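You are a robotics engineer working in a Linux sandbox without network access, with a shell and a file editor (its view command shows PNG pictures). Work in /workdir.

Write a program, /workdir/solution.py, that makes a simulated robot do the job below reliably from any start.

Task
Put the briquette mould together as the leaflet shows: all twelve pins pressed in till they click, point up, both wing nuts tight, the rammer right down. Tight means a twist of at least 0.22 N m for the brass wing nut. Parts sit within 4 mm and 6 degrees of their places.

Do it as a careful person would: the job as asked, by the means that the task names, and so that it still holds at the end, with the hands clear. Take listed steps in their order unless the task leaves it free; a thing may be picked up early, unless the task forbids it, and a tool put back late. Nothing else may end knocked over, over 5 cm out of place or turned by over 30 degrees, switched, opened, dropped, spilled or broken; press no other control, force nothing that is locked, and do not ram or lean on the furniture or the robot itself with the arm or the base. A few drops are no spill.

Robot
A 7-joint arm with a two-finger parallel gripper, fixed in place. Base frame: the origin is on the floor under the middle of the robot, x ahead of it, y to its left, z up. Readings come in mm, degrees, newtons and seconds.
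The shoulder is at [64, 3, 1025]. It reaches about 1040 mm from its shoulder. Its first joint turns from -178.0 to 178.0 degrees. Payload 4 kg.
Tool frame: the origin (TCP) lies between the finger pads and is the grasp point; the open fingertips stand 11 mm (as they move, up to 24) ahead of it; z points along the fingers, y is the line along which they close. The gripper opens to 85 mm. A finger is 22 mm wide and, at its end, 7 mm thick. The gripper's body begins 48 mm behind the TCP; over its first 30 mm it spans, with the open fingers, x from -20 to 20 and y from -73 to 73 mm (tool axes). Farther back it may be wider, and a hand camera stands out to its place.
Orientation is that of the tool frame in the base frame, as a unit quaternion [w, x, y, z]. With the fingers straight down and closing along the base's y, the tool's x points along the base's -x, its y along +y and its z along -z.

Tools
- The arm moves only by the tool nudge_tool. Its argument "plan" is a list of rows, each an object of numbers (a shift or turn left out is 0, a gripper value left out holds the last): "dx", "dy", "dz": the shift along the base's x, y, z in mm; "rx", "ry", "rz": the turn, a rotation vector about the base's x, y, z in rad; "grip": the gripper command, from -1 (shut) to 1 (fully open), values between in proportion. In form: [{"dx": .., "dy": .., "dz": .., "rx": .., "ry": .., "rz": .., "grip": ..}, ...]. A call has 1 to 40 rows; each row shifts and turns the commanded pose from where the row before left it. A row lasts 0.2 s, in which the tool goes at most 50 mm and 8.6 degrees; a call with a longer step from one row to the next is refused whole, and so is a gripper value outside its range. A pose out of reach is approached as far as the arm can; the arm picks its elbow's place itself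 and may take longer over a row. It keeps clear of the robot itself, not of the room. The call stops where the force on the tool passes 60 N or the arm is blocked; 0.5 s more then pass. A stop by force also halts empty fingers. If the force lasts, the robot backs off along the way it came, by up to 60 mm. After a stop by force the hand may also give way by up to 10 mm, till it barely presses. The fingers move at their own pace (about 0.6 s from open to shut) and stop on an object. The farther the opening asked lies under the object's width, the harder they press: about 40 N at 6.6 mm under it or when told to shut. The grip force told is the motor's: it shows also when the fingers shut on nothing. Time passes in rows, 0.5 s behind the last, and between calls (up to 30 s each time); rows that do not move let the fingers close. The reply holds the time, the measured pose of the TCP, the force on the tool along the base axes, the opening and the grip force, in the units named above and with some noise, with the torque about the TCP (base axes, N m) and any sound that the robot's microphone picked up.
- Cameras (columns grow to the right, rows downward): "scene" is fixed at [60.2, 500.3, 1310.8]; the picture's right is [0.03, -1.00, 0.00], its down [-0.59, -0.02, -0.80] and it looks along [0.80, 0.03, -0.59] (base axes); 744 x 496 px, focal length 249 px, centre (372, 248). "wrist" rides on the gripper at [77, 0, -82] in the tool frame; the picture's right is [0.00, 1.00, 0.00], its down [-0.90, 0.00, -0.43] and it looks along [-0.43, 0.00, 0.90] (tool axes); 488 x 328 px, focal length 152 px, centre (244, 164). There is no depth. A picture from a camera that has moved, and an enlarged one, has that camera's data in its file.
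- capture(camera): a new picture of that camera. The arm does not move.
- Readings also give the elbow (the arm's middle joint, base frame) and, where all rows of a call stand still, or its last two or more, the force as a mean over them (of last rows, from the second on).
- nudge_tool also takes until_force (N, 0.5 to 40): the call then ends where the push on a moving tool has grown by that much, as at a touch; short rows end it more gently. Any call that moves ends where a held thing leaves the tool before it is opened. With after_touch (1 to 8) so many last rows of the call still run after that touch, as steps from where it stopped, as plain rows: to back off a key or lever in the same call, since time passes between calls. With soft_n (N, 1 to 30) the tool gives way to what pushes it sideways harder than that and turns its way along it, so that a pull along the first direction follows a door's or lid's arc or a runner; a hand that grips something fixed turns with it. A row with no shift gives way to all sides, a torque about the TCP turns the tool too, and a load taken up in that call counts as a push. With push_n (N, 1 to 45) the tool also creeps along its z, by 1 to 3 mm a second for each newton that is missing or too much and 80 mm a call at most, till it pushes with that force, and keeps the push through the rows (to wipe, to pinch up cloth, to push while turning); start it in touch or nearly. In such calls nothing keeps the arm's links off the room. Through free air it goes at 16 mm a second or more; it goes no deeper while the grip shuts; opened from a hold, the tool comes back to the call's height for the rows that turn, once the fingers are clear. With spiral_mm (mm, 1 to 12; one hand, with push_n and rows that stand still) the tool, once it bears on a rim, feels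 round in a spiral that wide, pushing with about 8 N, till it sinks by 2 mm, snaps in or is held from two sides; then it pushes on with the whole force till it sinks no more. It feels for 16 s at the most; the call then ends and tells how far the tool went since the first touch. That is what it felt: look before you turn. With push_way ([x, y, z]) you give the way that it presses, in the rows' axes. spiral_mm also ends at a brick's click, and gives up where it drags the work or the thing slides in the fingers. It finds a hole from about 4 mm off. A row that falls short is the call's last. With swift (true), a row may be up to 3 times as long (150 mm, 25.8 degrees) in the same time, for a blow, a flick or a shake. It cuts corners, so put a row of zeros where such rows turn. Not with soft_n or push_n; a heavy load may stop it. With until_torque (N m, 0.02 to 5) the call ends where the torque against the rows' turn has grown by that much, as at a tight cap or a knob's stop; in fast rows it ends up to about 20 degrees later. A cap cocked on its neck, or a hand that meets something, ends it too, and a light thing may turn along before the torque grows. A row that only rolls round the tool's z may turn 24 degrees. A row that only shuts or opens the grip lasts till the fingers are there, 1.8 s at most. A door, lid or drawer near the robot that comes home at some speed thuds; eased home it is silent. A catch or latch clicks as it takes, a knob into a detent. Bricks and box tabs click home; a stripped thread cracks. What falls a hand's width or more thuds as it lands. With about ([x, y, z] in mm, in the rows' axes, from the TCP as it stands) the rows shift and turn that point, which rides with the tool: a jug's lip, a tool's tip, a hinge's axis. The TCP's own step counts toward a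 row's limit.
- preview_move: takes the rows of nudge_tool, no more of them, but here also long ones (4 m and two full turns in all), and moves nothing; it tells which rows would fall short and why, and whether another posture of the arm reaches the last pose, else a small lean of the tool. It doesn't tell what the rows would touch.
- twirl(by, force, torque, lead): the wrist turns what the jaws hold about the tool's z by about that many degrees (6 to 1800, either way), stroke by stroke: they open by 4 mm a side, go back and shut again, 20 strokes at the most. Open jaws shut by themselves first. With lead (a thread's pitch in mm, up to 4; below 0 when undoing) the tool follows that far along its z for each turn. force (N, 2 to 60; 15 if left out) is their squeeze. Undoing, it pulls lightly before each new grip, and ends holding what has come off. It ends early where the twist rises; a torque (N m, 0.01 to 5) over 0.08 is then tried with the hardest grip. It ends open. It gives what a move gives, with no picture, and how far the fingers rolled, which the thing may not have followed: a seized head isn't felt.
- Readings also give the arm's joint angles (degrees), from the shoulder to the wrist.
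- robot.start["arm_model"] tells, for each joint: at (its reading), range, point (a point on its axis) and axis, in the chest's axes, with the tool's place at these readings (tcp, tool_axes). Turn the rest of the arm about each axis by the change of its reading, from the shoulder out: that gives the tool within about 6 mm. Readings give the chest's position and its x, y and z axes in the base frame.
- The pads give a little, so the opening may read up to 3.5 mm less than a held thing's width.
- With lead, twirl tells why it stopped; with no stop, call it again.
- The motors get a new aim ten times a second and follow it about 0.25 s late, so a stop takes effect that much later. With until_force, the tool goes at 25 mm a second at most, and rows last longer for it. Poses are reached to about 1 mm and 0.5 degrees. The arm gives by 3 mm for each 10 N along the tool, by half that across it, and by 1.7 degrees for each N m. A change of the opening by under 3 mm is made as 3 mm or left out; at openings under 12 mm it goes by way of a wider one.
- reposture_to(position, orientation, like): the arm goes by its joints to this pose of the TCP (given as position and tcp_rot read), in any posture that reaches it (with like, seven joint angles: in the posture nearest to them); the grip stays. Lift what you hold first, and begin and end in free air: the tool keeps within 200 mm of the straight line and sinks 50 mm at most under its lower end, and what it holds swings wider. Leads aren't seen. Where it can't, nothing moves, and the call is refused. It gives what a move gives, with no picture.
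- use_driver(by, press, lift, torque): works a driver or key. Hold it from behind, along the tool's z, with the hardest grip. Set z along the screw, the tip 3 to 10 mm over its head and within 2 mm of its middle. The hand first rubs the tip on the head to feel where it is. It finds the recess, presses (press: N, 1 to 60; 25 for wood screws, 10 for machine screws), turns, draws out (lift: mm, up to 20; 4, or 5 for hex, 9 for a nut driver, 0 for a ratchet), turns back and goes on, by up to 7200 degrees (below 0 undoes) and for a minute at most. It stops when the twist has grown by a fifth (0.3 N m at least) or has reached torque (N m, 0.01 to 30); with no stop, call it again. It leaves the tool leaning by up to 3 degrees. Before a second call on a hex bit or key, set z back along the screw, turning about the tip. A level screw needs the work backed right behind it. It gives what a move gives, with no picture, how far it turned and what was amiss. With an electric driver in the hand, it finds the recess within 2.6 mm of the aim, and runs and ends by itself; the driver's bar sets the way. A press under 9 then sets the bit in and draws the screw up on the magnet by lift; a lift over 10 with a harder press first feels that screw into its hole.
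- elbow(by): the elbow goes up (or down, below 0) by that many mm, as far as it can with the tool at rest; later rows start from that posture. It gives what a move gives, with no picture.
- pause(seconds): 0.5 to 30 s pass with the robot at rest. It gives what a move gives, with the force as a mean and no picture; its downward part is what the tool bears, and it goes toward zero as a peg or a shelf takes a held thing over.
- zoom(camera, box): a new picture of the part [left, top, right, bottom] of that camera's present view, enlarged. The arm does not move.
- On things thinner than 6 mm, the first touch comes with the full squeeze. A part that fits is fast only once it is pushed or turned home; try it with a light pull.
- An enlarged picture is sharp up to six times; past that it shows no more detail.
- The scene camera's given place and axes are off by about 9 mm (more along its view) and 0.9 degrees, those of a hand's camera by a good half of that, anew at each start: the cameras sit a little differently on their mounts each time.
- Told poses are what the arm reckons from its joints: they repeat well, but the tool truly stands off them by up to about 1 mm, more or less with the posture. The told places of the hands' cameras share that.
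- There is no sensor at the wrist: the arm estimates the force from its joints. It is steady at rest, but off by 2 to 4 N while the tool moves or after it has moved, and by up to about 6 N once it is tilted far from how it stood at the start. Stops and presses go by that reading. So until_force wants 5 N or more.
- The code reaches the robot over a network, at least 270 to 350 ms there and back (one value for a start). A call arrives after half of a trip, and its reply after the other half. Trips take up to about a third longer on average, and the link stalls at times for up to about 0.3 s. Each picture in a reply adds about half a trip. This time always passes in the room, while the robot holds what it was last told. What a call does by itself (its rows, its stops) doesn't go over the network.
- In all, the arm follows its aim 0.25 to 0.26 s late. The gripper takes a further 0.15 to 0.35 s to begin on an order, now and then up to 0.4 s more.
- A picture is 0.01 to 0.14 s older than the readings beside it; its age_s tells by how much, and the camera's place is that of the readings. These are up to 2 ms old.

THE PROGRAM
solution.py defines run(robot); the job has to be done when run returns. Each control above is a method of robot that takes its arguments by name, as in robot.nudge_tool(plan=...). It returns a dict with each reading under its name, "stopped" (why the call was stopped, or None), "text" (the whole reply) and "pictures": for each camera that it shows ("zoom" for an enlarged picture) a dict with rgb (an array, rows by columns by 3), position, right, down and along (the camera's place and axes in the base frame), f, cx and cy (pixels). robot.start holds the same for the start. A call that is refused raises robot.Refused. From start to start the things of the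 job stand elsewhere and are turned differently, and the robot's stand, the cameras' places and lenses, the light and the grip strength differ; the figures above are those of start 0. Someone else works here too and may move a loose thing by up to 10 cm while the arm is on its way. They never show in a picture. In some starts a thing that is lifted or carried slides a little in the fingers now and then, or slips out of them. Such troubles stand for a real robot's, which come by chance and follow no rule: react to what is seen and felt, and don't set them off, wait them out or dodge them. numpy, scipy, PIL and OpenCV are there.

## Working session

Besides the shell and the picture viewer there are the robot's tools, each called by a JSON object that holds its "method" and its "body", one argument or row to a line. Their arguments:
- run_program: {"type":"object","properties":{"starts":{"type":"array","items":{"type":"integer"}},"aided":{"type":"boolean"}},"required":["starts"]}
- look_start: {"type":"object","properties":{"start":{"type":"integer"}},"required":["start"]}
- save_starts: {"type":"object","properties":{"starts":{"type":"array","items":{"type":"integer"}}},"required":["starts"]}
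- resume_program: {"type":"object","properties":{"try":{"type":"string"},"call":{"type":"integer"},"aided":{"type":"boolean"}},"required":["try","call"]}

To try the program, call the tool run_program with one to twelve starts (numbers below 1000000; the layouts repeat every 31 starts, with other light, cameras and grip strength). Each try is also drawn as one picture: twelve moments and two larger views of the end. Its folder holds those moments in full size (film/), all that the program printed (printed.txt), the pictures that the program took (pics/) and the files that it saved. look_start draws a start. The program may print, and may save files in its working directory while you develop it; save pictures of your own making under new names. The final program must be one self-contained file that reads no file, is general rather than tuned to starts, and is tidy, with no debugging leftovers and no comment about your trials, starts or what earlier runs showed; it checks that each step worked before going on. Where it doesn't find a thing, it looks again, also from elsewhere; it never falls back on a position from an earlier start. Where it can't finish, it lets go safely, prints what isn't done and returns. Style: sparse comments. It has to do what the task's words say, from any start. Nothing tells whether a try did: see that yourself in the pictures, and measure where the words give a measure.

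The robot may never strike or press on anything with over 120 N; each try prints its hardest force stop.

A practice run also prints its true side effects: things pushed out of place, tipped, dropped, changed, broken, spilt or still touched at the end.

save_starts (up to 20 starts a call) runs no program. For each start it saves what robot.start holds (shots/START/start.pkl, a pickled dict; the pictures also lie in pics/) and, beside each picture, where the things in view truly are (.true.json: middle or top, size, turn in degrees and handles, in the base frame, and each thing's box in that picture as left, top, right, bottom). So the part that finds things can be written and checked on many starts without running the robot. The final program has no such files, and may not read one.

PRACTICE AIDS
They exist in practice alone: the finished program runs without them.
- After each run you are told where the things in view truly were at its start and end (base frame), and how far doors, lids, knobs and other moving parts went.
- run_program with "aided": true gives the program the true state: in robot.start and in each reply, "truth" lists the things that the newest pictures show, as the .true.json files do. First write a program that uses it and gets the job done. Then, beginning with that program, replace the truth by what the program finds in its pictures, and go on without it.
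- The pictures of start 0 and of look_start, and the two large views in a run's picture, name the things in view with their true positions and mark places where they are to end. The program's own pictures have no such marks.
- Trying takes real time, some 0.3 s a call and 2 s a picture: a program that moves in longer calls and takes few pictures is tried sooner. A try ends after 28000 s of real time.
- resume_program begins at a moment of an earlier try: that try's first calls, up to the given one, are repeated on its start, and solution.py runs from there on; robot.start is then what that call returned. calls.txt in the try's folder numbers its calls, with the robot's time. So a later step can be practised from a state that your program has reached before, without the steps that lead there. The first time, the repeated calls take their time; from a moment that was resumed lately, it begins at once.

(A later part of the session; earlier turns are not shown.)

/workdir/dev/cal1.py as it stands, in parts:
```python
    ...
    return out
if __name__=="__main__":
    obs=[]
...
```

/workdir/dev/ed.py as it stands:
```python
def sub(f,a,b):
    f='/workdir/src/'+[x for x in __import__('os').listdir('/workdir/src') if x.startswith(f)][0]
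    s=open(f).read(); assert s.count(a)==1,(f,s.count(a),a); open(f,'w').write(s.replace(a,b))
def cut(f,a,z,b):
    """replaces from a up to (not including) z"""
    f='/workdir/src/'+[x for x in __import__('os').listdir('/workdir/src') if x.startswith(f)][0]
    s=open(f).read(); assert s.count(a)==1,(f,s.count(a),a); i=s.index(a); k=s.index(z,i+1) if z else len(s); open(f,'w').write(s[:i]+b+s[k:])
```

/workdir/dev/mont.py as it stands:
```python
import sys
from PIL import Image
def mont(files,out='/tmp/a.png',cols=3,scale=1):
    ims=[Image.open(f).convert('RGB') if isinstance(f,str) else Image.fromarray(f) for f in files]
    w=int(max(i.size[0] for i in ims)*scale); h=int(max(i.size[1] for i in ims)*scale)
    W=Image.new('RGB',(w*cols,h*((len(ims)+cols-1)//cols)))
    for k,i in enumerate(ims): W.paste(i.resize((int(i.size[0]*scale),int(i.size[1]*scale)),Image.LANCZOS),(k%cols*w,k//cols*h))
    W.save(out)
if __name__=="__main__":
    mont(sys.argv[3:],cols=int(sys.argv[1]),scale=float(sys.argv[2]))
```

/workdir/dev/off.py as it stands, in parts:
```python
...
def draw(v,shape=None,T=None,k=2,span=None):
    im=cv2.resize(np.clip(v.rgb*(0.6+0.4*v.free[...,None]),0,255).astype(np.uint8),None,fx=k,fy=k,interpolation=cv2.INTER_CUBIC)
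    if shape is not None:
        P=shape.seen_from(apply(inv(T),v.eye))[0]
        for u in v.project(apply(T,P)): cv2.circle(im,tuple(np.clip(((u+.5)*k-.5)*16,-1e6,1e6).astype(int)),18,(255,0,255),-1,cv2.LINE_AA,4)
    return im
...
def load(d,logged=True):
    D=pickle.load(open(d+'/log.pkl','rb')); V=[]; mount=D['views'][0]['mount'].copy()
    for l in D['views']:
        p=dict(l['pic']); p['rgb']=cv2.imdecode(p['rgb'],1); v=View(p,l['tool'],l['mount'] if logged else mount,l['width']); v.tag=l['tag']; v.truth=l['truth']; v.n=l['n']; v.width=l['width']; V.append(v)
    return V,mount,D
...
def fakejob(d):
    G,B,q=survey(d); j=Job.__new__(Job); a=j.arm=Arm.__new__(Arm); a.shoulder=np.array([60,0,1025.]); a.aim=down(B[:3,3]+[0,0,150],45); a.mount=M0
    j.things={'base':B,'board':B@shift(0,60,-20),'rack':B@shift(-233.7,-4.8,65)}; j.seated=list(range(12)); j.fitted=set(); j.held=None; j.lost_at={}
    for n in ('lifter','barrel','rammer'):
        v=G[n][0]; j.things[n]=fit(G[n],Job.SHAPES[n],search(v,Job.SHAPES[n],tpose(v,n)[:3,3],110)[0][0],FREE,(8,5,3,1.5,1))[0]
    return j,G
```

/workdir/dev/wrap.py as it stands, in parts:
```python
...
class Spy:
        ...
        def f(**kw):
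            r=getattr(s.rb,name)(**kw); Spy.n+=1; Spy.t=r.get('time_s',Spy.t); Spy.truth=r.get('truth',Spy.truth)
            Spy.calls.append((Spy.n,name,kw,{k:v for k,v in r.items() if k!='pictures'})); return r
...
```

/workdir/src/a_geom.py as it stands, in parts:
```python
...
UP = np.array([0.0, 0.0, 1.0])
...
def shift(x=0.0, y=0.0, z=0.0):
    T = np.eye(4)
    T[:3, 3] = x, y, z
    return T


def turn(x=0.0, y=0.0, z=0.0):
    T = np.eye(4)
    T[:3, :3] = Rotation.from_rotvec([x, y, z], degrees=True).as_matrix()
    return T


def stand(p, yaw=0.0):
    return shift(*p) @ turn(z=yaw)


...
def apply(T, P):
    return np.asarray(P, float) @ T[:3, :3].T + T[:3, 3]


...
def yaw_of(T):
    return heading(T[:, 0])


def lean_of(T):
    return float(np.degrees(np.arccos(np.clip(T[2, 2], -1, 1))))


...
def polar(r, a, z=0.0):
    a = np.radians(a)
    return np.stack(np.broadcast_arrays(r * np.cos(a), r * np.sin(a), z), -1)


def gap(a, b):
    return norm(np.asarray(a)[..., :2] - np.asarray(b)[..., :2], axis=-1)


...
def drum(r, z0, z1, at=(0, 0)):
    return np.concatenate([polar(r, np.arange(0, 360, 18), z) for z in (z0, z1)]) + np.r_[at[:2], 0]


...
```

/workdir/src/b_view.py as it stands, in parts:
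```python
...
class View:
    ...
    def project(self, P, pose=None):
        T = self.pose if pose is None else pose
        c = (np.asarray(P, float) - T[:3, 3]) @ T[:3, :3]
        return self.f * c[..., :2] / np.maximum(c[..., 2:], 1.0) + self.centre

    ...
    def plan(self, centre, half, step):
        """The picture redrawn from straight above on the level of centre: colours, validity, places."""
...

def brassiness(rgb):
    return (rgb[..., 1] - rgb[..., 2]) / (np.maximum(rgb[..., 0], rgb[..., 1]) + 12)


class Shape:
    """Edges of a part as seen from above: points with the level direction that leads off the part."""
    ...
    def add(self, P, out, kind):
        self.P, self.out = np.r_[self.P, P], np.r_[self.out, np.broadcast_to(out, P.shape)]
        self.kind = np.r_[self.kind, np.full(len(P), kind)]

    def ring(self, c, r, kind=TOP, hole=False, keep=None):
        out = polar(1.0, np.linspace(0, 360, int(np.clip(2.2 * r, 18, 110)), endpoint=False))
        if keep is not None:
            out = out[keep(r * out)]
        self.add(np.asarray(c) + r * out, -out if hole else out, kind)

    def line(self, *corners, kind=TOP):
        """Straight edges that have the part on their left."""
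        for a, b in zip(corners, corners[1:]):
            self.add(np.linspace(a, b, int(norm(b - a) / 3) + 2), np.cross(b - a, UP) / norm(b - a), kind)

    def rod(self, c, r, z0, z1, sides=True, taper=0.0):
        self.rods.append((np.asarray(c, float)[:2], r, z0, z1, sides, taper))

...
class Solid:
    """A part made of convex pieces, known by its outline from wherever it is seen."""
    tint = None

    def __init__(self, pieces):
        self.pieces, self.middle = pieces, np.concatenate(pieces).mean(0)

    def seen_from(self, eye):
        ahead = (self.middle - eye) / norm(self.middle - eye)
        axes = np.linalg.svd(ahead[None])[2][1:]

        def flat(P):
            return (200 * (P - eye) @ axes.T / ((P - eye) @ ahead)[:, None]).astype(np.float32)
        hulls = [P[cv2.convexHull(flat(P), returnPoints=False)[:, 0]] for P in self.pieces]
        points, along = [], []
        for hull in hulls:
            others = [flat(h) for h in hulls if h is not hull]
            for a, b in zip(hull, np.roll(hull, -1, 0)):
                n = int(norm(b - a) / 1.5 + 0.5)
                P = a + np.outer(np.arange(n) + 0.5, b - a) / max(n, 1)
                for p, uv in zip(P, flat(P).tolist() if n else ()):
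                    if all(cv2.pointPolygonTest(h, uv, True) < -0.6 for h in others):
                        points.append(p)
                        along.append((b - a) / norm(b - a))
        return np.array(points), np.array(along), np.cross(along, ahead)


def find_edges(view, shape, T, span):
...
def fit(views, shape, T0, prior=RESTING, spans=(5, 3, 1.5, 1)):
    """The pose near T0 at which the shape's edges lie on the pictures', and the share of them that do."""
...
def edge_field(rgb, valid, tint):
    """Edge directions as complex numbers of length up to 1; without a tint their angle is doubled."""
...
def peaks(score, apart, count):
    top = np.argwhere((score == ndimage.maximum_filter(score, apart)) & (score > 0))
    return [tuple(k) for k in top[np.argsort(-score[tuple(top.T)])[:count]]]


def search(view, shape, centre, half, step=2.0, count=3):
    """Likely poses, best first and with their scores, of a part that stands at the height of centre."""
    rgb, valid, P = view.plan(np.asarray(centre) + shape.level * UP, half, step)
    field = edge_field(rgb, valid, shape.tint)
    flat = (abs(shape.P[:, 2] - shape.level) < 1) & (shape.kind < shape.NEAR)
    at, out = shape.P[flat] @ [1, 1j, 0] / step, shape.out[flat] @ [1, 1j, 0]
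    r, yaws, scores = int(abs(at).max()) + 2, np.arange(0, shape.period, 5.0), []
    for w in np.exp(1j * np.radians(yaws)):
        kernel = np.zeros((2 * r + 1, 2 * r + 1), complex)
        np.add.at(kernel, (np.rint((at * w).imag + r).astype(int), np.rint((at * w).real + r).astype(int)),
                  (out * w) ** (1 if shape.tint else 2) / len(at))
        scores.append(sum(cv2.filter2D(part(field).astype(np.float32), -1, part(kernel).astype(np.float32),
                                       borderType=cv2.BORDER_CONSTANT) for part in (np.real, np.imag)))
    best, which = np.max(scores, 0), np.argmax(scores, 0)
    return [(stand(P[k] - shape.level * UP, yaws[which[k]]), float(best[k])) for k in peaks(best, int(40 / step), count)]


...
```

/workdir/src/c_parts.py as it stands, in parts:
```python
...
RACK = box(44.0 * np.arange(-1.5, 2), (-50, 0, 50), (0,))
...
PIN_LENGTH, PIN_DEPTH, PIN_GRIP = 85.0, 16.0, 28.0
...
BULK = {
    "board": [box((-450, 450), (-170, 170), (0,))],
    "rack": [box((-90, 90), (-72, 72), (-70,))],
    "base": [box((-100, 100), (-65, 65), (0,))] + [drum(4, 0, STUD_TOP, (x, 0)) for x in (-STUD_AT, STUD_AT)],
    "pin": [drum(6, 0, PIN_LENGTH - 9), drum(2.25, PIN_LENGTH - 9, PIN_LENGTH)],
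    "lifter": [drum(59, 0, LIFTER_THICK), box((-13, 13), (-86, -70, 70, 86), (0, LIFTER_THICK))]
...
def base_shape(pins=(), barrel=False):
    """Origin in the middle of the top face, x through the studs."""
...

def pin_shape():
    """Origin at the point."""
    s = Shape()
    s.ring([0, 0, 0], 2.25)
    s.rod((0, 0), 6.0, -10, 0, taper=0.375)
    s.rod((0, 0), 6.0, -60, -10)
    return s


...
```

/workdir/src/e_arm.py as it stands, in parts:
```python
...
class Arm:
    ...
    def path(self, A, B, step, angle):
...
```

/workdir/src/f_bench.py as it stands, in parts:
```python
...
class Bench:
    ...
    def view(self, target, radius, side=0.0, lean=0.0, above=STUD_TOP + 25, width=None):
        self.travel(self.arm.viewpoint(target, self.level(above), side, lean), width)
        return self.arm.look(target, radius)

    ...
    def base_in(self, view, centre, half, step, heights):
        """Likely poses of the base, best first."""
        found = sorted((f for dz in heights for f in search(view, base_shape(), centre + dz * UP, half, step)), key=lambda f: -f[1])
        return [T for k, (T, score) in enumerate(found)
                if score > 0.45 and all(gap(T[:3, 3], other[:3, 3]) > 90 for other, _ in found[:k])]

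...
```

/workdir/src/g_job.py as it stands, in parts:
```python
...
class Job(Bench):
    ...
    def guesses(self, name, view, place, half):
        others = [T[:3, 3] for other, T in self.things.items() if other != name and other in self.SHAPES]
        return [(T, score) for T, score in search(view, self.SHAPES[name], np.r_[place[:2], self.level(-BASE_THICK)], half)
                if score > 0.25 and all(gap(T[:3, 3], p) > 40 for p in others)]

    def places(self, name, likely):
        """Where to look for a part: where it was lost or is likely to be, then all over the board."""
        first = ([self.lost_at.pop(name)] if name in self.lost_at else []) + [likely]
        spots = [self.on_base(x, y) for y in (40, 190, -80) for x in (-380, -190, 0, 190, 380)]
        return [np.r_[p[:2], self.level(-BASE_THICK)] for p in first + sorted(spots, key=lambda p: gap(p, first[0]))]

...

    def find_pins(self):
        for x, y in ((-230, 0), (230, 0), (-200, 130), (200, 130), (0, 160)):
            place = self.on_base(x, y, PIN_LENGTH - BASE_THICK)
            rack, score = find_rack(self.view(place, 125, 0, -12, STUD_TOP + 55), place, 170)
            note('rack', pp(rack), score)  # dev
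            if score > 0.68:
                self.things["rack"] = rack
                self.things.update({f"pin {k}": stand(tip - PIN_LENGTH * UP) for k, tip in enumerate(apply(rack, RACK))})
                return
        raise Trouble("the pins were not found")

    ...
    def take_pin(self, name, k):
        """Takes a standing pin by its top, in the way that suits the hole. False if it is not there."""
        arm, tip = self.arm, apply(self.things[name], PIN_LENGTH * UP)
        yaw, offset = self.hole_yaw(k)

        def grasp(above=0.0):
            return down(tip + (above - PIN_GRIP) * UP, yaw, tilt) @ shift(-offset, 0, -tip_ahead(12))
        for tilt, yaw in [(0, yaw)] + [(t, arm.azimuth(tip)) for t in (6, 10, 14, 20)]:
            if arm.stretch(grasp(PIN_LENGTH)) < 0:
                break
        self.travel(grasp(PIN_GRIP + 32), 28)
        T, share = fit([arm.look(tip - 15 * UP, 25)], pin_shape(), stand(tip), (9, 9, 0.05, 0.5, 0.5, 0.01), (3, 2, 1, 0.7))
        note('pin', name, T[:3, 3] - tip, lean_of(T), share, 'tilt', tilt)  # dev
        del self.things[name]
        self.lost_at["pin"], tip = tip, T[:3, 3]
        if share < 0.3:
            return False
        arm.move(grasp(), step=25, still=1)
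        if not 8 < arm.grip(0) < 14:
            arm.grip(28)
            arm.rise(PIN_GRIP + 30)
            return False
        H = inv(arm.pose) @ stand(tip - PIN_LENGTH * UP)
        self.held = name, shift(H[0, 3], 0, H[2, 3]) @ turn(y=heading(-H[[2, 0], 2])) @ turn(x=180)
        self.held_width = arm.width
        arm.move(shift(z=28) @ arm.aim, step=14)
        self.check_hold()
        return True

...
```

View /tmp/a.png

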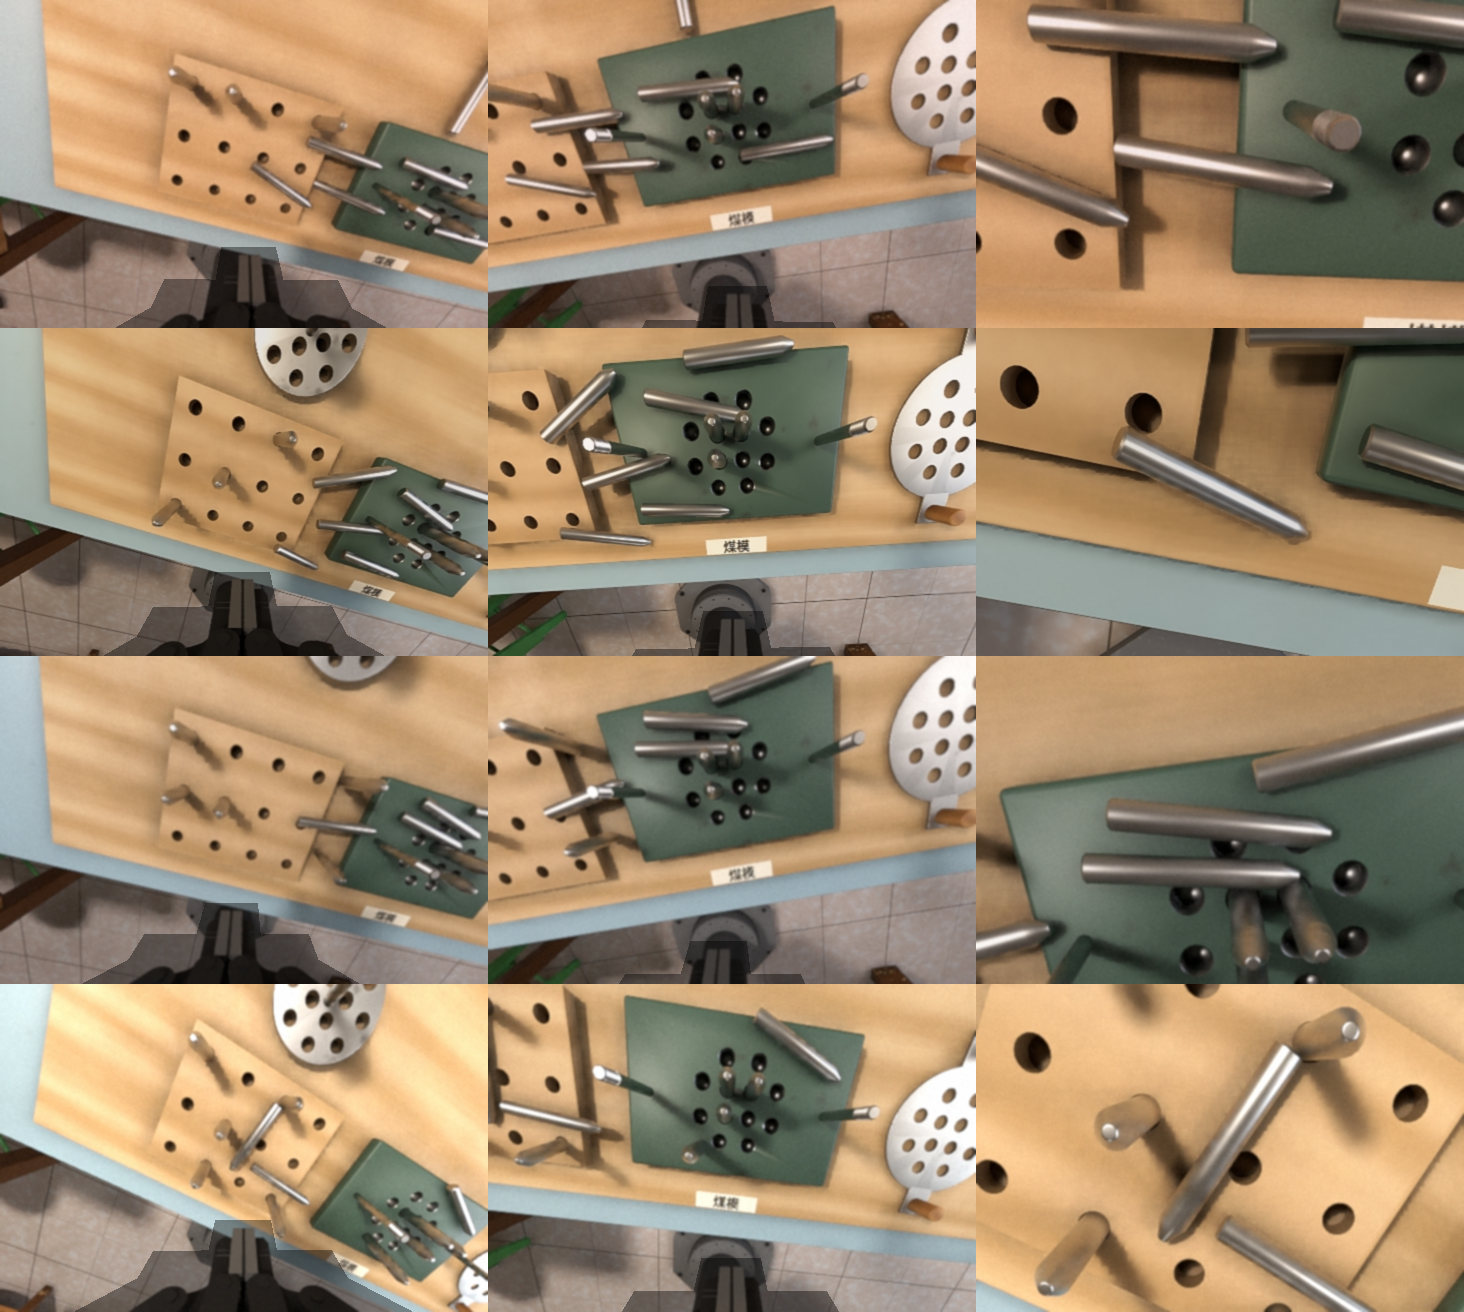

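```bash
cd /workdir && python - <<'E'
exec(open('dev/ed.py').read())
cut('c_','def pin_shape():','','')
open('src/c_parts.py','w').write(open('src/c_parts.py').read()) if 0 else None
open('src/c_pin.py','w').write('''# A pin: origin in the middle of its flat end, z toward the point.
PIN = Solid([np.concatenate(BULK["pin"])])


def standing_pin_shape():
    """Origin at the point."""
    s = Shape()
    s.ring([0, 0, 0], 2.25)
    s.rod((0, 0), 6.0, -10, 0, taper=0.375)
    s.rod((0, 0), 6.0, -60, -10)
    return s


def lying_pin_shape():
    """Origin in the middle, x along it."""
    s = Shape(period=180)
    for y in (-6.0, 6.0):
        s.line(np.array([6.5 * y, y, 0]), np.array([-6.5 * y, y, 0]))
    return s


def tip_map(view, centre, half):
    """How much each place on that level looks like a pin's small bare top, and the places."""
    rgb, valid, P = view.plan(centre, half, 1.0)
    pale = rgb[..., 2] - 0.5 * rgb[..., 0]
    spot = (cv2.GaussianBlur(pale, (0, 0), 1.3) - cv2.GaussianBlur(pale, (0, 0), 3.5)) / (cv2.GaussianBlur(rgb[..., 0], (0, 0), 8) + 30)
    return np.clip(spot / 0.04, -1, 1) * ndimage.binary_erosion(valid, iterations=6), P


def find_rack(view, centre, half):
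    """The pose of the grid of pin points, and its score."""
    spot, P = tip_map(view, centre, half)
    spot = cv2.GaussianBlur(spot.astype(np.float32), (0, 0), 1.0)
    best = (None, 0.0)
    for yaw in np.arange(0, 180, 1.5):
        total = sum(np.roll(spot, (-v, -u), (0, 1)) for u, v, _ in np.rint(apply(turn(z=yaw), RACK)).astype(int)) / len(RACK)
        k = np.unravel_index(total.argmax(), total.shape)
        if total[k] > best[1]:
            best = stand(P[k], yaw), float(total[k])
    return best


def fit_standing_pin(views, tip):
    """The pose of the pin whose point is there, and the share of its edges that match."""
    shape, leans = standing_pin_shape(), polar(np.repeat([0, 7, 14], [1, 6, 6]), np.arange(0, 780, 60))
    best = (None, 0.0)
    for lean in leans:
        if best[1] < 0.75:
            best = max(best, fit(views, shape, stand(tip) @ turn(*lean), (2, 2, 2, 8, 8, 0.01), (3, 2, 1)), key=lambda f: f[1])
    return best[0] @ shift(z=-PIN_LENGTH) if best[1] else None, best[1]


def fit_lying_pin(views, middle, yaw, spans=(5, 3, 2, 1)):
    """The pose of the pin that lies about there, with its point either way, and the share of its edges that match."""
    centred = Solid([P - PIN_LENGTH / 2 * UP for P in PIN.pieces])
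    T = fit(views, centred, stand(middle, yaw) @ turn(y=90), (10, 10, 10, 15, 15, 15), spans)[0]
    T, share = max((fit(views, centred, T @ shift(z=along) @ turn(x=flip), (5, 5, 3, 5, 5, 5), spans[-3:])
                    for flip in (0, 180) for along in (0, -7, 7)), key=lambda f: f[1])
    return T @ shift(z=-PIN_LENGTH / 2), share


def spot_pins(views, centre, half):
    """The poses of the pins, standing or lying, that the views show about that place on the board."""
    found = []
    maps = [[tip_map(v, centre + z * UP, half) for v in views] for z in np.arange(70, 111, 2.5)]
    score = np.array([cv2.GaussianBlur(np.mean([m[0] for m in level], 0), (0, 0), 1.0) for level in maps])
    for k in peaks(score, (2 * len(maps), 9, 9), 24):
        if score[k] > 0.45:
            found.append(fit_standing_pin(views, maps[k[0]][0][1][k[1:]]))
            note('stand', maps[k[0]][0][1][k[1:]], score[k], found[-1][1])  # dev
    shape = lying_pin_shape()
    guesses = [g for z in (6, 16, 26) for g in search(views, shape, centre + z * UP, half, 1.5, 10, 14) if g[1] > 0.3]
    tried = []
    for T, score in sorted(guesses, key=lambda g: -g[1]):
        if all(gap(T[:3, 3], p) > 9 for p in tried):
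            tried.append(T[:3, 3])
            found.append(fit_lying_pin(views, T[:3, 3], yaw_of(T)))
            note('lie', T[:3, 3], score, found[-1][1])  # dev
    return sorted((f for f in found if f[1] > 0.3), key=lambda f: -f[1])


''')
sub('b_','''def search(view, shape, centre, half, step=2.0, count=3):
    """Likely poses, best first and with their scores, of a part that stands at the height of centre."""
    rgb, valid, P = view.plan(np.asarray(centre) + shape.level * UP, half, step)
    field = edge_field(rgb, valid, shape.tint)
''','''def search(views, shape, centre, half, step=2.0, count=3, apart=40):
    """Likely poses, best first and with their scores, of a part that stands at the height of centre."""
    plans = [v.plan(np.asarray(centre) + shape.level * UP, half, step) for v in views]
    field, P = np.mean([edge_field(rgb, valid, shape.tint) for rgb, valid, _ in plans], 0), plans[0][2]
''')
sub('b_','peaks(best, int(40 / step), count)','peaks(best, int(apart / step), count)')
sub('f_','search(view, base_shape()','search([view], base_shape()')
sub('g_','search(view, self.SHAPES[name]','search([view], self.SHAPES[name]')
sub('g_','pin_shape(), stand(tip)','standing_pin_shape(), stand(tip)')
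s=open('dev/off.py').read().replace('search(v,Job','search([v],Job'); open('dev/off.py','w').write(s)
E
tail -5 src/c_parts.py
cat > /tmp/t4.py <<'E'
import sys,time; sys.path.insert(0,'dev')
exec(open('dev/off.py').read())
def note(*a): pass
for s in (1,2,3,4):
    V,m,D=load('runs/020_start%d'%s)
    R=[v for v in V if v.tag=='rack']
    TP={tuple(t['centre']):t for v in V[-25:] for t in v.truth if 'pin' in t['name'] and v.n>=R[0].n}
    T0=[np.array(t['centre']) for t in [v for v in V if 'find_pins' in v.tag][0].truth if 'pin' in t['name']]
    c=np.r_[np.mean(T0,0)[:2],746.6]
    t0=time.time(); F=spot_pins(R,c,135); print('start',s,round(time.time()-t0,1),'s')
    used=set()
    for T,sh in F:
        mid=apply(T,[0,0,42.5]); k=min(TP,key=lambda k:norm(mid-k)); 
        print('  %.2f lean %3.0f'%(sh,lean_of(T)),'err',(mid-k).round(1),TP[k]['tilt'],'dup' if k in used else '' ); 
        if norm(mid-k)<6: used.add(k)
    print('  missed',[(np.array(k)-c,TP[k]['tilt']) for k in TP if k not in used and gap(k,c)<135 and all(norm(np.subtract(k,u))>4 for u in used)])
E
python /tmp/t4.py
```

```text
    s.rod((0, 0), 17.0, 90, 110)
    s.ring([0, 0, 111], 17.0, s.FAR)
    return s


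start 1 6.4 s
  0.92 lean   0 err [-0.7 -0.3 -0.3] 0 
  0.75 lean   1 err [-1.   0.1  0.7] 0 
  0.75 lean   1 err [-0.7 -0.9 -0.7] 0 
  0.68 lean  16 err [ 34.4 -15.4  11. ] 74 
  0.59 lean  91 err [-1.6 -0.1 -7.1] 90 
  0.58 lean  12 err [-10.8 -13.7  47.6] 87 
  0.56 lean  95 err [-4.7  3.1 -8.4] 87 
  0.56 lean 103 err [ -3.2   0.4 -12.3] 74 
  0.52 lean   9 err [40.7 -0.7 44.1] 74 
  0.52 lean  18 err [ 7.2  8.5 22.4] 74 
  0.52 lean  90 err [-73.9 -33.2 -23.8] 90 
  0.52 lean  22 err [-43.2  32.1  24.9] 1 
  0.51 lean 107 err [ -3.8  -1.8 -24.7] 74 
  0.50 lean  12 err [-9.3  8.1  3.6] 74 
  0.49 lean   6 err [-37.5  33.9  16.1] 1 
  0.49 lean  16 err [-10.2   5.   14. ] 87 
  0.48 lean   3 err [45.7 11.  18.7] 74 
  0.47 lean  92 err [-107.     0.2  -23.9] 90 
  0.45 lean  20 err [11.8 -9.4 16.2] 87 
  0.45 lean  13 err [-39.8  31.5  22.5] 1 
  0.44 lean  78 err [ -6.8  -0.9 -11.8] 87 
  0.44 lean  79 err [-89.5   7.3 -13.7] 90 
  0.43 lean 103 err [-17.8  14.4 -29.9] 74 
  0.42 lean  89 err [-108.2   32.4   -8.4] 90 
  0.41 lean  82 err [-98.6  25.9  22.2] 90 
  0.39 lean  77 err [-23.7  16.2  -7.4] 74 
  0.38 lean   4 err [-24.7  22.3  30.1] 74 
  0.38 lean   5 err [ 0.8 -0.6 43.8] 90 
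  0.35 lean   9 err [ 3.3 -9.2 45.2] 90 
  0.35 lean  93 err [ -2.6   2.  -26.8] 0 dup
  0.34 lean  18 err [-11.4 -13.1  15.6] 74 
  0.31 lean  90 err [  8.8 -29.7 -26.6] 0 dup
  0.31 lean  13 err [  9.9 -36.7  44.6] 90 
  missed [(array([ 93.08, -53.25,  24.4 ]), 87), (array([ 20.08, -53.25,  22.4 ]), 90), (array([  80.08, -101.25,   24.4 ]), 74)]
start 2 6.5 s
  0.86 lean   0 err [-0.3  0.6 -1.7] 0 
  0.85 lean   0 err [-0.5  0.2 -2.5] 0 
  0.62 lean  85 err [-61.3  22.6 -18.8] 111 
  0.59 lean   3 err [ 30.4 -22.6  22.3] 90 
  0.59 lean 102 err [-2.  -1.8 -7.3] 90 
  0.56 lean  17 err [ 21.8 -13.6  45.1] 90 
  0.53 lean  93 err [  3.4 -49.  -41.3] 0 
  0.53 lean   6 err [ -1.2   1.4 -13.9] 0 
  0.51 lean   9 err [-26.7  17.4  10.4] 90 
  0.49 lean  99 err [-68.5  54.  -11.9] 111 
  0.49 lean  90 err [  1.4 -70.2 -45.6] 0 
  0.48 lean  91 err [ 10.4 -79.3 -45.7] 0 
  0.48 lean   8 err [-33.   37.3  20.8] 0 
  0.48 lean  91 err [-20.4 -48.2 -45.6] 0 
  0.45 lean   9 err [18.8 24.8 27.4] 0 dup
  0.45 lean 100 err [  9.5 -29.8 -29.2] 0 dup
  0.44 lean   2 err [ 57.2  24.5 -12.1] 0 dup
  0.43 lean  89 err [-28.7 -55.7 -41.1] 0 
  0.42 lean  14 err [49.1 18.9 11.9] 0 dup
  0.42 lean  12 err [40.3 24.1  1.7] 0 dup
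  0.41 lean  90 err [ 27.6 -47.9 -30. ] 0 
  0.41 lean  90 err [-11.8  11.1  -9.4] 111 
  0.41 lean  91 err [ -1.1   0.6 -28.7] 0 dup
  0.40 lean  18 err [ 3.  22.7 25.7] 90 
  0.40 lean  90 err [  7.9 -35.7 -30.6] 0 dup
  0.39 lean  14 err [34.  -4.6  2.5] 90 
  0.39 lean  84 err [-38.9  26.2  -4.9] 111 
  0.39 lean   9 err [-22.2 -27.1  25.8] 90 
  0.38 lean  68 err [  4.  -19.3 -29.1] 0 dup
  0.38 lean  13 err [-19.8  -0.2  14.8] 90 
  0.38 lean   8 err [-27.   36.9  31.7] 111 
  0.38 lean  95 err [ -4.3  -6.2 -17.7] 90 
  0.37 lean  10 err [  6.6  51.2 -12.2] 0 dup
  0.36 lean  15 err [  7.8 -21.4  33.4] 87 
  0.35 lean  10 err [ 35.3  50.3 -14.5] 0 dup
  0.35 lean  78 err [-23.1  12.6   0.2] 111 
  0.34 lean  18 err [-31.2 -16.2  17.5] 90 
  0.31 lean  12 err [ 9.8 38.7 10.7] 0 dup
  0.30 lean   8 err [-2.7 23.6 48. ] 111 
  missed [(array([-81.83,  11.  ,  42.4 ]), 0), (array([  19.17, -120.  ,   17.4 ]), 111), (array([107.17, -48.  ,  24.4 ]), 87)]
start 3 5.7 s
  0.89 lean   1 err [-0.6 -0.6  0.9] 0 
  0.85 lean   1 err [ 0.   0.3 -0.2] 0 
  0.79 lean   1 err [-1.3  0.9  1.1] 0 
  0.79 lean   1 err [-0.3  0.3 -0.2] 0 
  0.71 lean   2 err [-1.2  0.3 -1. ] 0 
  0.66 lean  14 err [-49.8   1.4  10.1] 90 
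  0.59 lean   7 err [ 6.1 -5.3  5.6] 86 
  0.58 lean 102 err [-4.8 -2.9 -6.5] 86 
  0.54 lean  90 err [-52.8 -86.  -43. ] 0 dup
  0.54 lean   4 err [-32.2  19.3   3.5] 86 
  0.52 lean  20 err [-44.6  33.2  24.2] 1 
  0.51 lean  93 err [-72.8 -42.9 -39.2] 0 dup
  0.50 lean  22 err [ 54.6 -17.8  25.3] 0 dup
  0.49 lean  90 err [-55.1 -48.5   5.5] 0 dup
  0.48 lean   8 err [-19.6  13.6   3.4] 86 
  0.48 lean  14 err [-36.4  32.8  23.7] 90 
  0.47 lean  87 err [-62.3 -53.2 -38.3] 0 dup
  0.47 lean  90 err [ 41.7  -6.  -24.4] 0 dup
  0.47 lean   4 err [-6.2  1.5 27.1] 86 
  0.46 lean   7 err [ 19.5 -53.6  21.8] 0 dup
  0.44 lean  11 err [-41.9  33.   22. ] 1 
  0.43 lean  94 err [  1.2  -9.  -27. ] 0 dup
  0.43 lean  95 err [  1.2  -9.1 -27.1] 0 dup
  0.41 lean  84 err [-25.1   0.7 -28.3] 0 dup
  0.40 lean  90 err [  6.9 -30.5 -26.7] 0 dup
  0.38 lean  10 err [-1.6 17.3 24.6] 0 dup
  0.37 lean 107 err [  5.2 -21.4 -30.5] 0 dup
  0.36 lean  67 err [  1.1  -5.6 -24.1] 0 dup
  0.35 lean  96 err [  5.  -21.8 -28.3] 0 dup
  0.35 lean  10 err [-31.7  -6.2  25.7] 0 dup
  0.33 lean  15 err [-2.5 86.  21.2] 0 dup
  0.31 lean  82 err [  5.4 -21.4 -29.3] 0 dup
  missed [(array([ 78.08, -65.25,  24.4 ]), 86)]
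start 4 6.0 s
  0.91 lean   0 err [ 0.3  0.3 -2.1] 0 
  0.82 lean   0 err [-0.5  0.  -3. ] 0 
  0.74 lean   8 err [ 0.7 -0.4 -3.4] 8 
  0.71 lean  90 err [ 77.1 -28.5 -19.3] 90 
  0.69 lean  91 err [ 2.5 -0.3  9.8] 90 
  0.65 lean  89 err [-3.8  2.  -9.2] 90 
  0.59 lean  12 err [ 2.8  5.  17.2] 90 
  0.54 lean  91 err [ 60.8 -21.9   9.4] 90 
  0.52 lean  91 err [-19.7 -49.  -44.8] 0 dup
  0.51 lean  91 err [-25.  -43.6 -44.7] 0 dup
  0.49 lean  23 err [ 4.9 53.8  8.9] 0 
  0.48 lean  14 err [  7.3  59.2 -13.2] 0 
  0.48 lean  89 err [ 46.2  -9.  -25.6] 0 
  0.46 lean  90 err [ 43.7  22.3 -11.7] 90 
  0.46 lean  91 err [46.1  8.  -9.1] 90 
  0.43 lean   7 err [ -3.3 -11.6  17.8] 90 
  0.42 lean   9 err [12.4  8.2 13.9] 90 
  0.40 lean   8 err [27.5 30.5 11.3] 0 
  0.40 lean  85 err [-25.6 -19.2 -40.1] 0 dup
  0.39 lean   7 err [31.9  3.  15.6] 8 dup
  0.39 lean  97 err [ -1.1   3.  -25.4] 0 
  0.39 lean  94 err [ -0.1  -4.2 -29.2] 0 dup
  0.37 lean  87 err [  6.4 -30.8 -29. ] 0 dup
  0.37 lean   5 err [ 36.3  24.  -14.3] 0 
  0.36 lean   9 err [14.6 30.3 24.4] 0 
  0.35 lean 101 err [  2.2  -7.8 -29.5] 0 
  0.35 lean  16 err [28.5 37.4 22.3] 0 
  0.35 lean  14 err [21.5 55.1 20.5] 0 
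  0.34 lean  12 err [ 4.6 -6.5 44.9] 90 
  0.31 lean  12 err [41.5 18.9 27.2] 8 dup
  0.31 lean  18 err [ 68.9 -24.1  11.6] 90 
  missed [(array([ 27.25, -66.25,  22.4 ]), 90), (array([-11.75,  81.75,  42.4 ]), 0), (array([ 9.25, -5.25, 22.4 ]), 90), (array([50.25, 19.75, 42.4 ]), 0)]
```

```bash
cd /workdir && python - <<'E'
import sys; sys.path.insert(0,'dev')
exec(open('dev/off.py').read())
ims=[]
def g(x,lo,hi): return np.repeat(np.clip((x-lo)/(hi-lo)*255,0,255).astype(np.uint8)[...,None],3,2)
for s in (1,2,4):
    V,m,D=load('runs/020_start%d'%s)
    R=[v for v in V if v.tag=='rack']; C=[v for v in V if v.tag=='close']
    for v in (R[1],C[-2 if s in(1,4) else 1]):
        r,gg,b=np.moveaxis(v.rgb,2,0)
        st=-np.maximum((r-b)/(r+b+40),2*(gg-r)/(gg+r+40))
        ims+=[draw(v,k=1),g(st,-0.35,0.02)]
mont(ims,cols=4)
im=cv2.imread('/tmp/a.png'); cv2.imwrite('/tmp/a.png',cv2.resize(im,None,fx=.75,fy=.75,interpolation=cv2.INTER_AREA))
E
```

```text
(no output)
```

View /tmp/a.png

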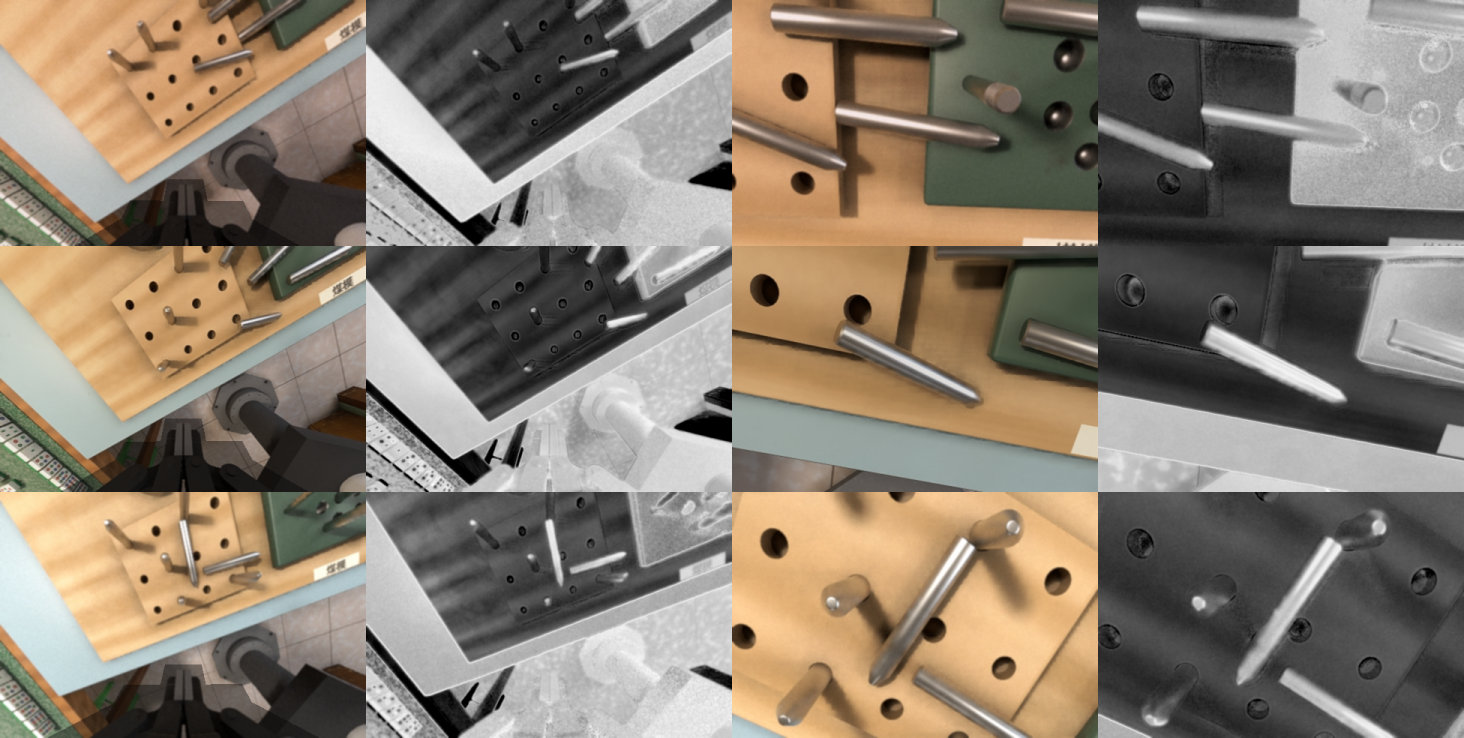

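```bash
cd /workdir && python - <<'E'
exec(open('dev/ed.py').read())
sub('b_','''def brassiness(rgb):''','''def steeliness(rgb):
    return (rgb[..., 2] - 0.9 * rgb[..., 1] + 0.18 * rgb[..., 0]) / (rgb[..., 1] + 25) / 2


def brassiness(rgb):''')
sub('b_','''    tint = None

    def __init__(self, pieces):
        self.pieces, self.middle = pieces, np.concatenate(pieces).mean(0)
''','''
    def __init__(self, pieces, tint=None):
        self.pieces, self.tint, self.middle = pieces, tint, np.concatenate(pieces).mean(0)
''')
sub('b_','''                        along.append((b - a) / norm(b - a))
        return np.array(points), np.array(along), np.cross(along, ahead)''','''                        along.append((b - a) / norm(b - a))
        points, along = np.reshape(points, (-1, 3)), np.reshape(along, (-1, 3))
        out = np.cross(along, ahead)
        return points, along, out * np.sign((out * (points - self.middle)).sum(1))[:, None]''')
sub('c_pin','PIN = Solid([np.concatenate(BULK["pin"])])','PIN = Solid([np.concatenate(BULK["pin"])], steeliness)')
sub('c_pin','s = Shape(period=180)','s = Shape(steeliness, period=180)')
sub('c_pin','centred = Solid([P - PIN_LENGTH / 2 * UP for P in PIN.pieces])','centred = Solid([P - PIN_LENGTH / 2 * UP for P in PIN.pieces], PIN.tint)')
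E
cat > /tmp/t5.py <<'E'
import sys,time; sys.path.insert(0,'dev')
exec(open('dev/off.py').read())
def note(*a): pass
def cases():
  for s in (1,2,3,4):
    V,m,D=load('runs/020_start%d'%s)
    R=[v for v in V if v.tag=='rack']
    TP={}
    for v in V:
        if v.n>=R[0].n-8:
            for t in v.truth:
                if 'pin' in t['name'] and all(norm(np.subtract(t['centre'],k))>4 for k in TP): TP[tuple(t['centre'])]=t
    T0=[np.array(t['centre']) for t in [v for v in V if 'find_pins' in v.tag][0].truth if 'pin' in t['name']]
    yield s,V,R,TP,np.r_[np.mean(T0,0)[:2],746.6]
if __name__=='__main__':
  for s,V,R,TP,c in cases():
    sh=lying_pin_shape(); print('start',s)
    for name,views,cc in [('rack',R,c)]+[('grid',[v],c+polar(233,-45)) for v in [v for v in V if v.tag=='grid'][4:5]]:
        G=sorted([g for z in (6,16,26) for g in search(views, sh, cc + z * UP, 150, 1.5, 10, 14) if g[1] > 0.25],key=lambda g:-g[1]); tried=[]; out=[]
        for T,sc in G:
            if all(gap(T[:3,3],p)>12 for p in tried):
                tried.append(T[:3,3]); k=min(TP,key=lambda k:gap(T[:3,3],k)+99*(TP[k]['tilt']<30)); out.append('%.2f:%d'%(sc,gap(T[:3,3],k)))
        print(' ',name,sum(TP[k]['tilt']>30 and gap(k,cc)<140 for k in TP),' '.join(out))
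    C=[v for v in V if v.tag=='close']; out=[]
    for i in range(0,len(C),3):
        vs=C[i:i+3]; k=min(TP,key=lambda k:norm(vs[1].project(np.array(k))-vs[1].free.shape[::-1]/np.array(2)))
        if TP[k]['tilt']<30: continue
        g=max((g for z in (6,16,26) for g in search(vs, sh, np.r_[k[:2],746.6+z], 70, 1.5, 3, 14) if gap(g[0][:3,3],k)<14),key=lambda g:g[1])
        t0=time.time(); T,q=fit_lying_pin(vs,g[0][:3,3],yaw_of(g[0]))
        print('   close %.2f %.2f'%(g[1],q),(apply(T,[0,0,42.5])-k).round(1),'lean',round(lean_of(T)),TP[k]['tilt'],round(time.time()-t0,1))
E
python /tmp/t5.py
```

```text
start 1
  rack 3 0.52:1 0.49:4 0.42:2 0.32:122 0.31:86 0.31:90
  grid 5 0.61:1 0.48:9 0.44:9 0.39:30 0.35:5 0.34:77 0.34:93 0.29:11 0.27:45 0.27:28 0.27:9 0.27:43 0.27:21 0.26:74
   close 0.32 0.19 [-0.4  0.2 -3.9] lean 85 90 0.1
   close 0.46 0.20 [ 0.5 -0.3 -2.3] lean 94 90 0.2
   close 0.48 0.29 [ 0.7 -2.  -2.2] lean 92 87 0.2
   close 0.45 0.25 [-1.5  1.  -1.1] lean 95 90 0.2
   close 0.66 0.05 [-2.1 -2.6  2.4] lean 89 90 0.1
   close 0.45 0.28 [-0.1 -1.3 -1.7] lean 76 74 0.1
start 2
  rack 3 0.49:1 0.48:1 0.41:2 0.31:50 0.31:91 0.31:133 0.30:157 0.27:105
  grid 5 0.70:12 0.62:7 0.60:4 0.55:17 0.41:9 0.41:26 0.35:129 0.34:59 0.33:37 0.33:24 0.32:27 0.30:91 0.29:24
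   close 0.52 0.38 [-0.4 -0.2 -0.9] lean 109 111 0.1
   close 0.52 0.61 [-0.4 -0.2 -0.2] lean 89 90 0.1
   close 0.58 0.23 [-0.8  1.1  3.8] lean 96 87 0.2
   close 0.50 0.32 [-0.6  0.2 -0.9] lean 88 90 0.2
   close 0.43 0.32 [-0.1  1.4 -3.3] lean 89 90 0.2
   close 0.45 0.20 [-1.7  2.  -1.9] lean 88 90 0.2
start 3
  rack 1 0.49:1 0.32:125 0.32:131 0.32:144 0.31:177 0.31:202 0.29:151
  grid 4 0.57:15 0.54:2 0.49:5 0.46:5 0.40:10 0.39:7 0.36:28 0.35:165 0.34:126 0.26:92 0.25:124
   close 0.38 0.19 [-1.1 -0.3 -0.6] lean 90 90 0.2
   close 0.40 0.08 [-6.3  3.4  1. ] lean 92 90 0.2
   close 0.39 0.12 [ 3.  -2.5  5.1] lean 101 90 0.2
   close 0.49 0.25 [-0.3 -0.2 -1.5] lean 86 86 0.2
start 4
  rack 2 0.62:2 0.56:5 0.32:112 0.31:121 0.31:132 0.26:77
  grid 1 0.58:7 0.36:19 0.36:154 0.35:122 0.34:49 0.31:79 0.27:61 0.26:77 0.26:80 0.26:77 0.26:79 0.25:141
   close 0.42 0.27 [ 0.6  0.4 -3.4] lean 87 90 0.2
   close 0.43 0.24 [-3.1  4.3  2.2] lean 90 90 0.2
   close 0.60 0.14 [-1.1 -0.5  1. ] lean 88 90 0.2
```

```bash
cd /workdir && cat > /tmp/t6.py <<'E'
exec(open('/tmp/t5.py').read().split("if __name__")[0])
data=[]
for s,V,R,TP,c in cases():
    sh=lying_pin_shape()
    C=[v for v in V if v.tag=='close']
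    for i in range(0,len(C),3):
        vs=C[i:i+3]; k=min(TP,key=lambda k:norm(vs[1].project(np.array(k))-vs[1].free.shape[::-1]/np.array(2)))
        if TP[k]['tilt']<30: continue
        g=max((g for z in (6,16,26) for g in search(vs, sh, np.r_[k[:2],746.6+z], 70, 1.5, 3, 14) if gap(g[0][:3,3],k)<14),key=lambda g:g[1])
        data.append((vs,np.array(k),TP[k],g))
def solid(r,tint): return Solid([np.r_[drum(r,-42.5,33.5),drum(2.25,42.5,42.5)]],tint)
full=solid(6,None); ims=[]
for r,dz in ((4.5,0),(5.2,0)):
    thin=solid(r,steeliness); print('r',r); E1=[];E2=[];Q=[]
    for vs,k,t,g in data:
        T=fit(vs,thin,g[0]@turn(y=90),(10,10,10,15,15,15),(6,4,3,2))[0]
        A=[fit(vs,thin,T@shift(z=a)@turn(x=f),(5,5,3,5,5,5),(4,3,2))[0] for f in (0,180) for a in (0,)]
        B=[fit(vs,full,shift(z=dz)@a@shift(z=b),(3,3,2,3,3,3),(2.5,1.5,1,1)) for a in A for b in (0,-4,4) for dz in (0,-2)]
        T2,q=max(B,key=lambda f:f[1]); E1.append(np.r_[A[0][:3,3]-k,abs(lean_of(A[0])-90)-abs(t['tilt']-90)]); E2.append(np.r_[T2[:3,3]-k,lean_of(T2)-t['tilt']]); Q.append(q)
        if r==5.2: ims.append(draw(vs[1],full,T2,k=1))
    print(np.array(E1).T.round(1)); print(np.array(E2).T.round(1)); print(np.array(Q).round(2))
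mont([cv2.resize(i,None,fx=.6,fy=.6,interpolation=cv2.INTER_AREA) for i in ims],cols=5)
E
python /tmp/t6.py
```

```text
r 4.5
[[-1.9 -0.6 -3.4 -1.3  0.  -4.9 -3.2 -2.1 -3.3 -2.1 -1.1 -1.7 -2.4 -1.4  0.  -7.5 -1.  -0.7  5.8]
 [ 0.  -0.2  1.2  1.3  0.   2.4  5.6  1.5  1.   1.1  1.1  1.2  0.4  0.8  0.7  4.4  0.9  1.2  3.6]
 [-3.3 -4.6 -4.6 -4.3  2.7 -3.9  3.9 -5.1  1.2 -3.5 -1.1 -0.1 -2.  -1.3  2.5  2.4 -3.1  1.8  1.6]
 [ 1.   4.   0.2  5.7  0.2 -5.2  1.2  0.2  1.9  2.2  5.4  1.5  0.4  0.7  4.8  3.1  5.2  0.2  1.5]]
[[-0.4 -4.1 -0.7 -2.2 -0.4 -0.9 -0.   0.1 -0.1  0.2  0.3  0.2 -0.5 -0.3  0.4  0.  -0.1  0.  -0.6]
 [-0.7  2.9 -0.5  2.1  0.  -0.5  0.2  0.   0.2  0.1  0.1 -0.1 -0.5 -0.3 -0.6 -0.2 -0.1 -0.8 -0.8]
 [-0.7  1.1 -1.1 -6.6  1.1 -1.  -1.  -0.5 -0.1 -0.9 -1.4 -0.3 -0.6 -0.9 -0.5 -0.8 -1.9 -0.5 -1.3]
 [-1.9 -3.7 -0.1  1.2  2.6 -0.7 -0.3 -0.3 -0.1 -0.3 -0.7 -0.1  0.4  0.1 -0.4 -0.1 -3.9  1.4  0.5]]
[0.56 0.62 0.76 0.65 0.66 0.79 0.78 0.94 0.82 0.85 0.73 0.84 0.72 0.65 0.65 0.78 0.64 0.68 0.76]
r 5.2
[[-1.1 -0.9 -3.3 -1.3  0.1 -1.4 -3.9 -1.7 -2.9 -1.6 -0.8 -1.2 -2.3 -1.4  1.  -7.4 -1.  -1.1  5.4]
 [ 0.3  0.3  1.7  1.2 -0.  -0.6  5.8  1.3  1.5  1.1  1.6  0.9  0.8  0.8  0.4  4.3  1.3  1.2  3.5]
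 [-1.7 -3.8 -2.5 -2.2  2.6 -4.7  3.2 -0.7  1.4 -2.3 -2.1 -1.3 -1.  -1.4  8.1 -0.  -2.9  0.7  1.9]
 [ 7.3  2.3 -2.6  4.1  0.3 -2.9 -0.   0.3  0.2  4.9  2.3  2.4  0.   0.  16.1  1.3  2.   0.6  1.3]]
[[ -0.   -0.1  -0.7   0.6  -0.4  -0.9  -0.    0.1   0.    0.2   0.4   0.1   0.6  -0.3  -1.3   0.   -0.1  -0.1  -0.6]
 [ -1.   -1.1  -0.5  -3.9   0.   -0.4   0.3   0.    0.2   0.1   0.   -0.1  -2.2  -0.4   3.5  -0.2  -0.3  -0.8  -0.8]
 [ -1.    1.6  -1.   -6.1   1.1  -1.   -1.   -0.4  -0.   -0.9  -1.5  -0.4  -0.7  -0.7   6.3  -0.9   0.1  -0.7  -1.2]
 [ -1.2  -2.4   0.2  -1.4   2.5  -0.9  -0.4  -0.3  -0.4  -0.2  -0.1   0.    0.4   0.1 -18.4   0.2   0.6   1.2   0.4]]
[0.59 0.68 0.73 0.62 0.66 0.8  0.79 0.94 0.81 0.85 0.74 0.84 0.69 0.63 0.41 0.8  0.73 0.66 0.76]
```

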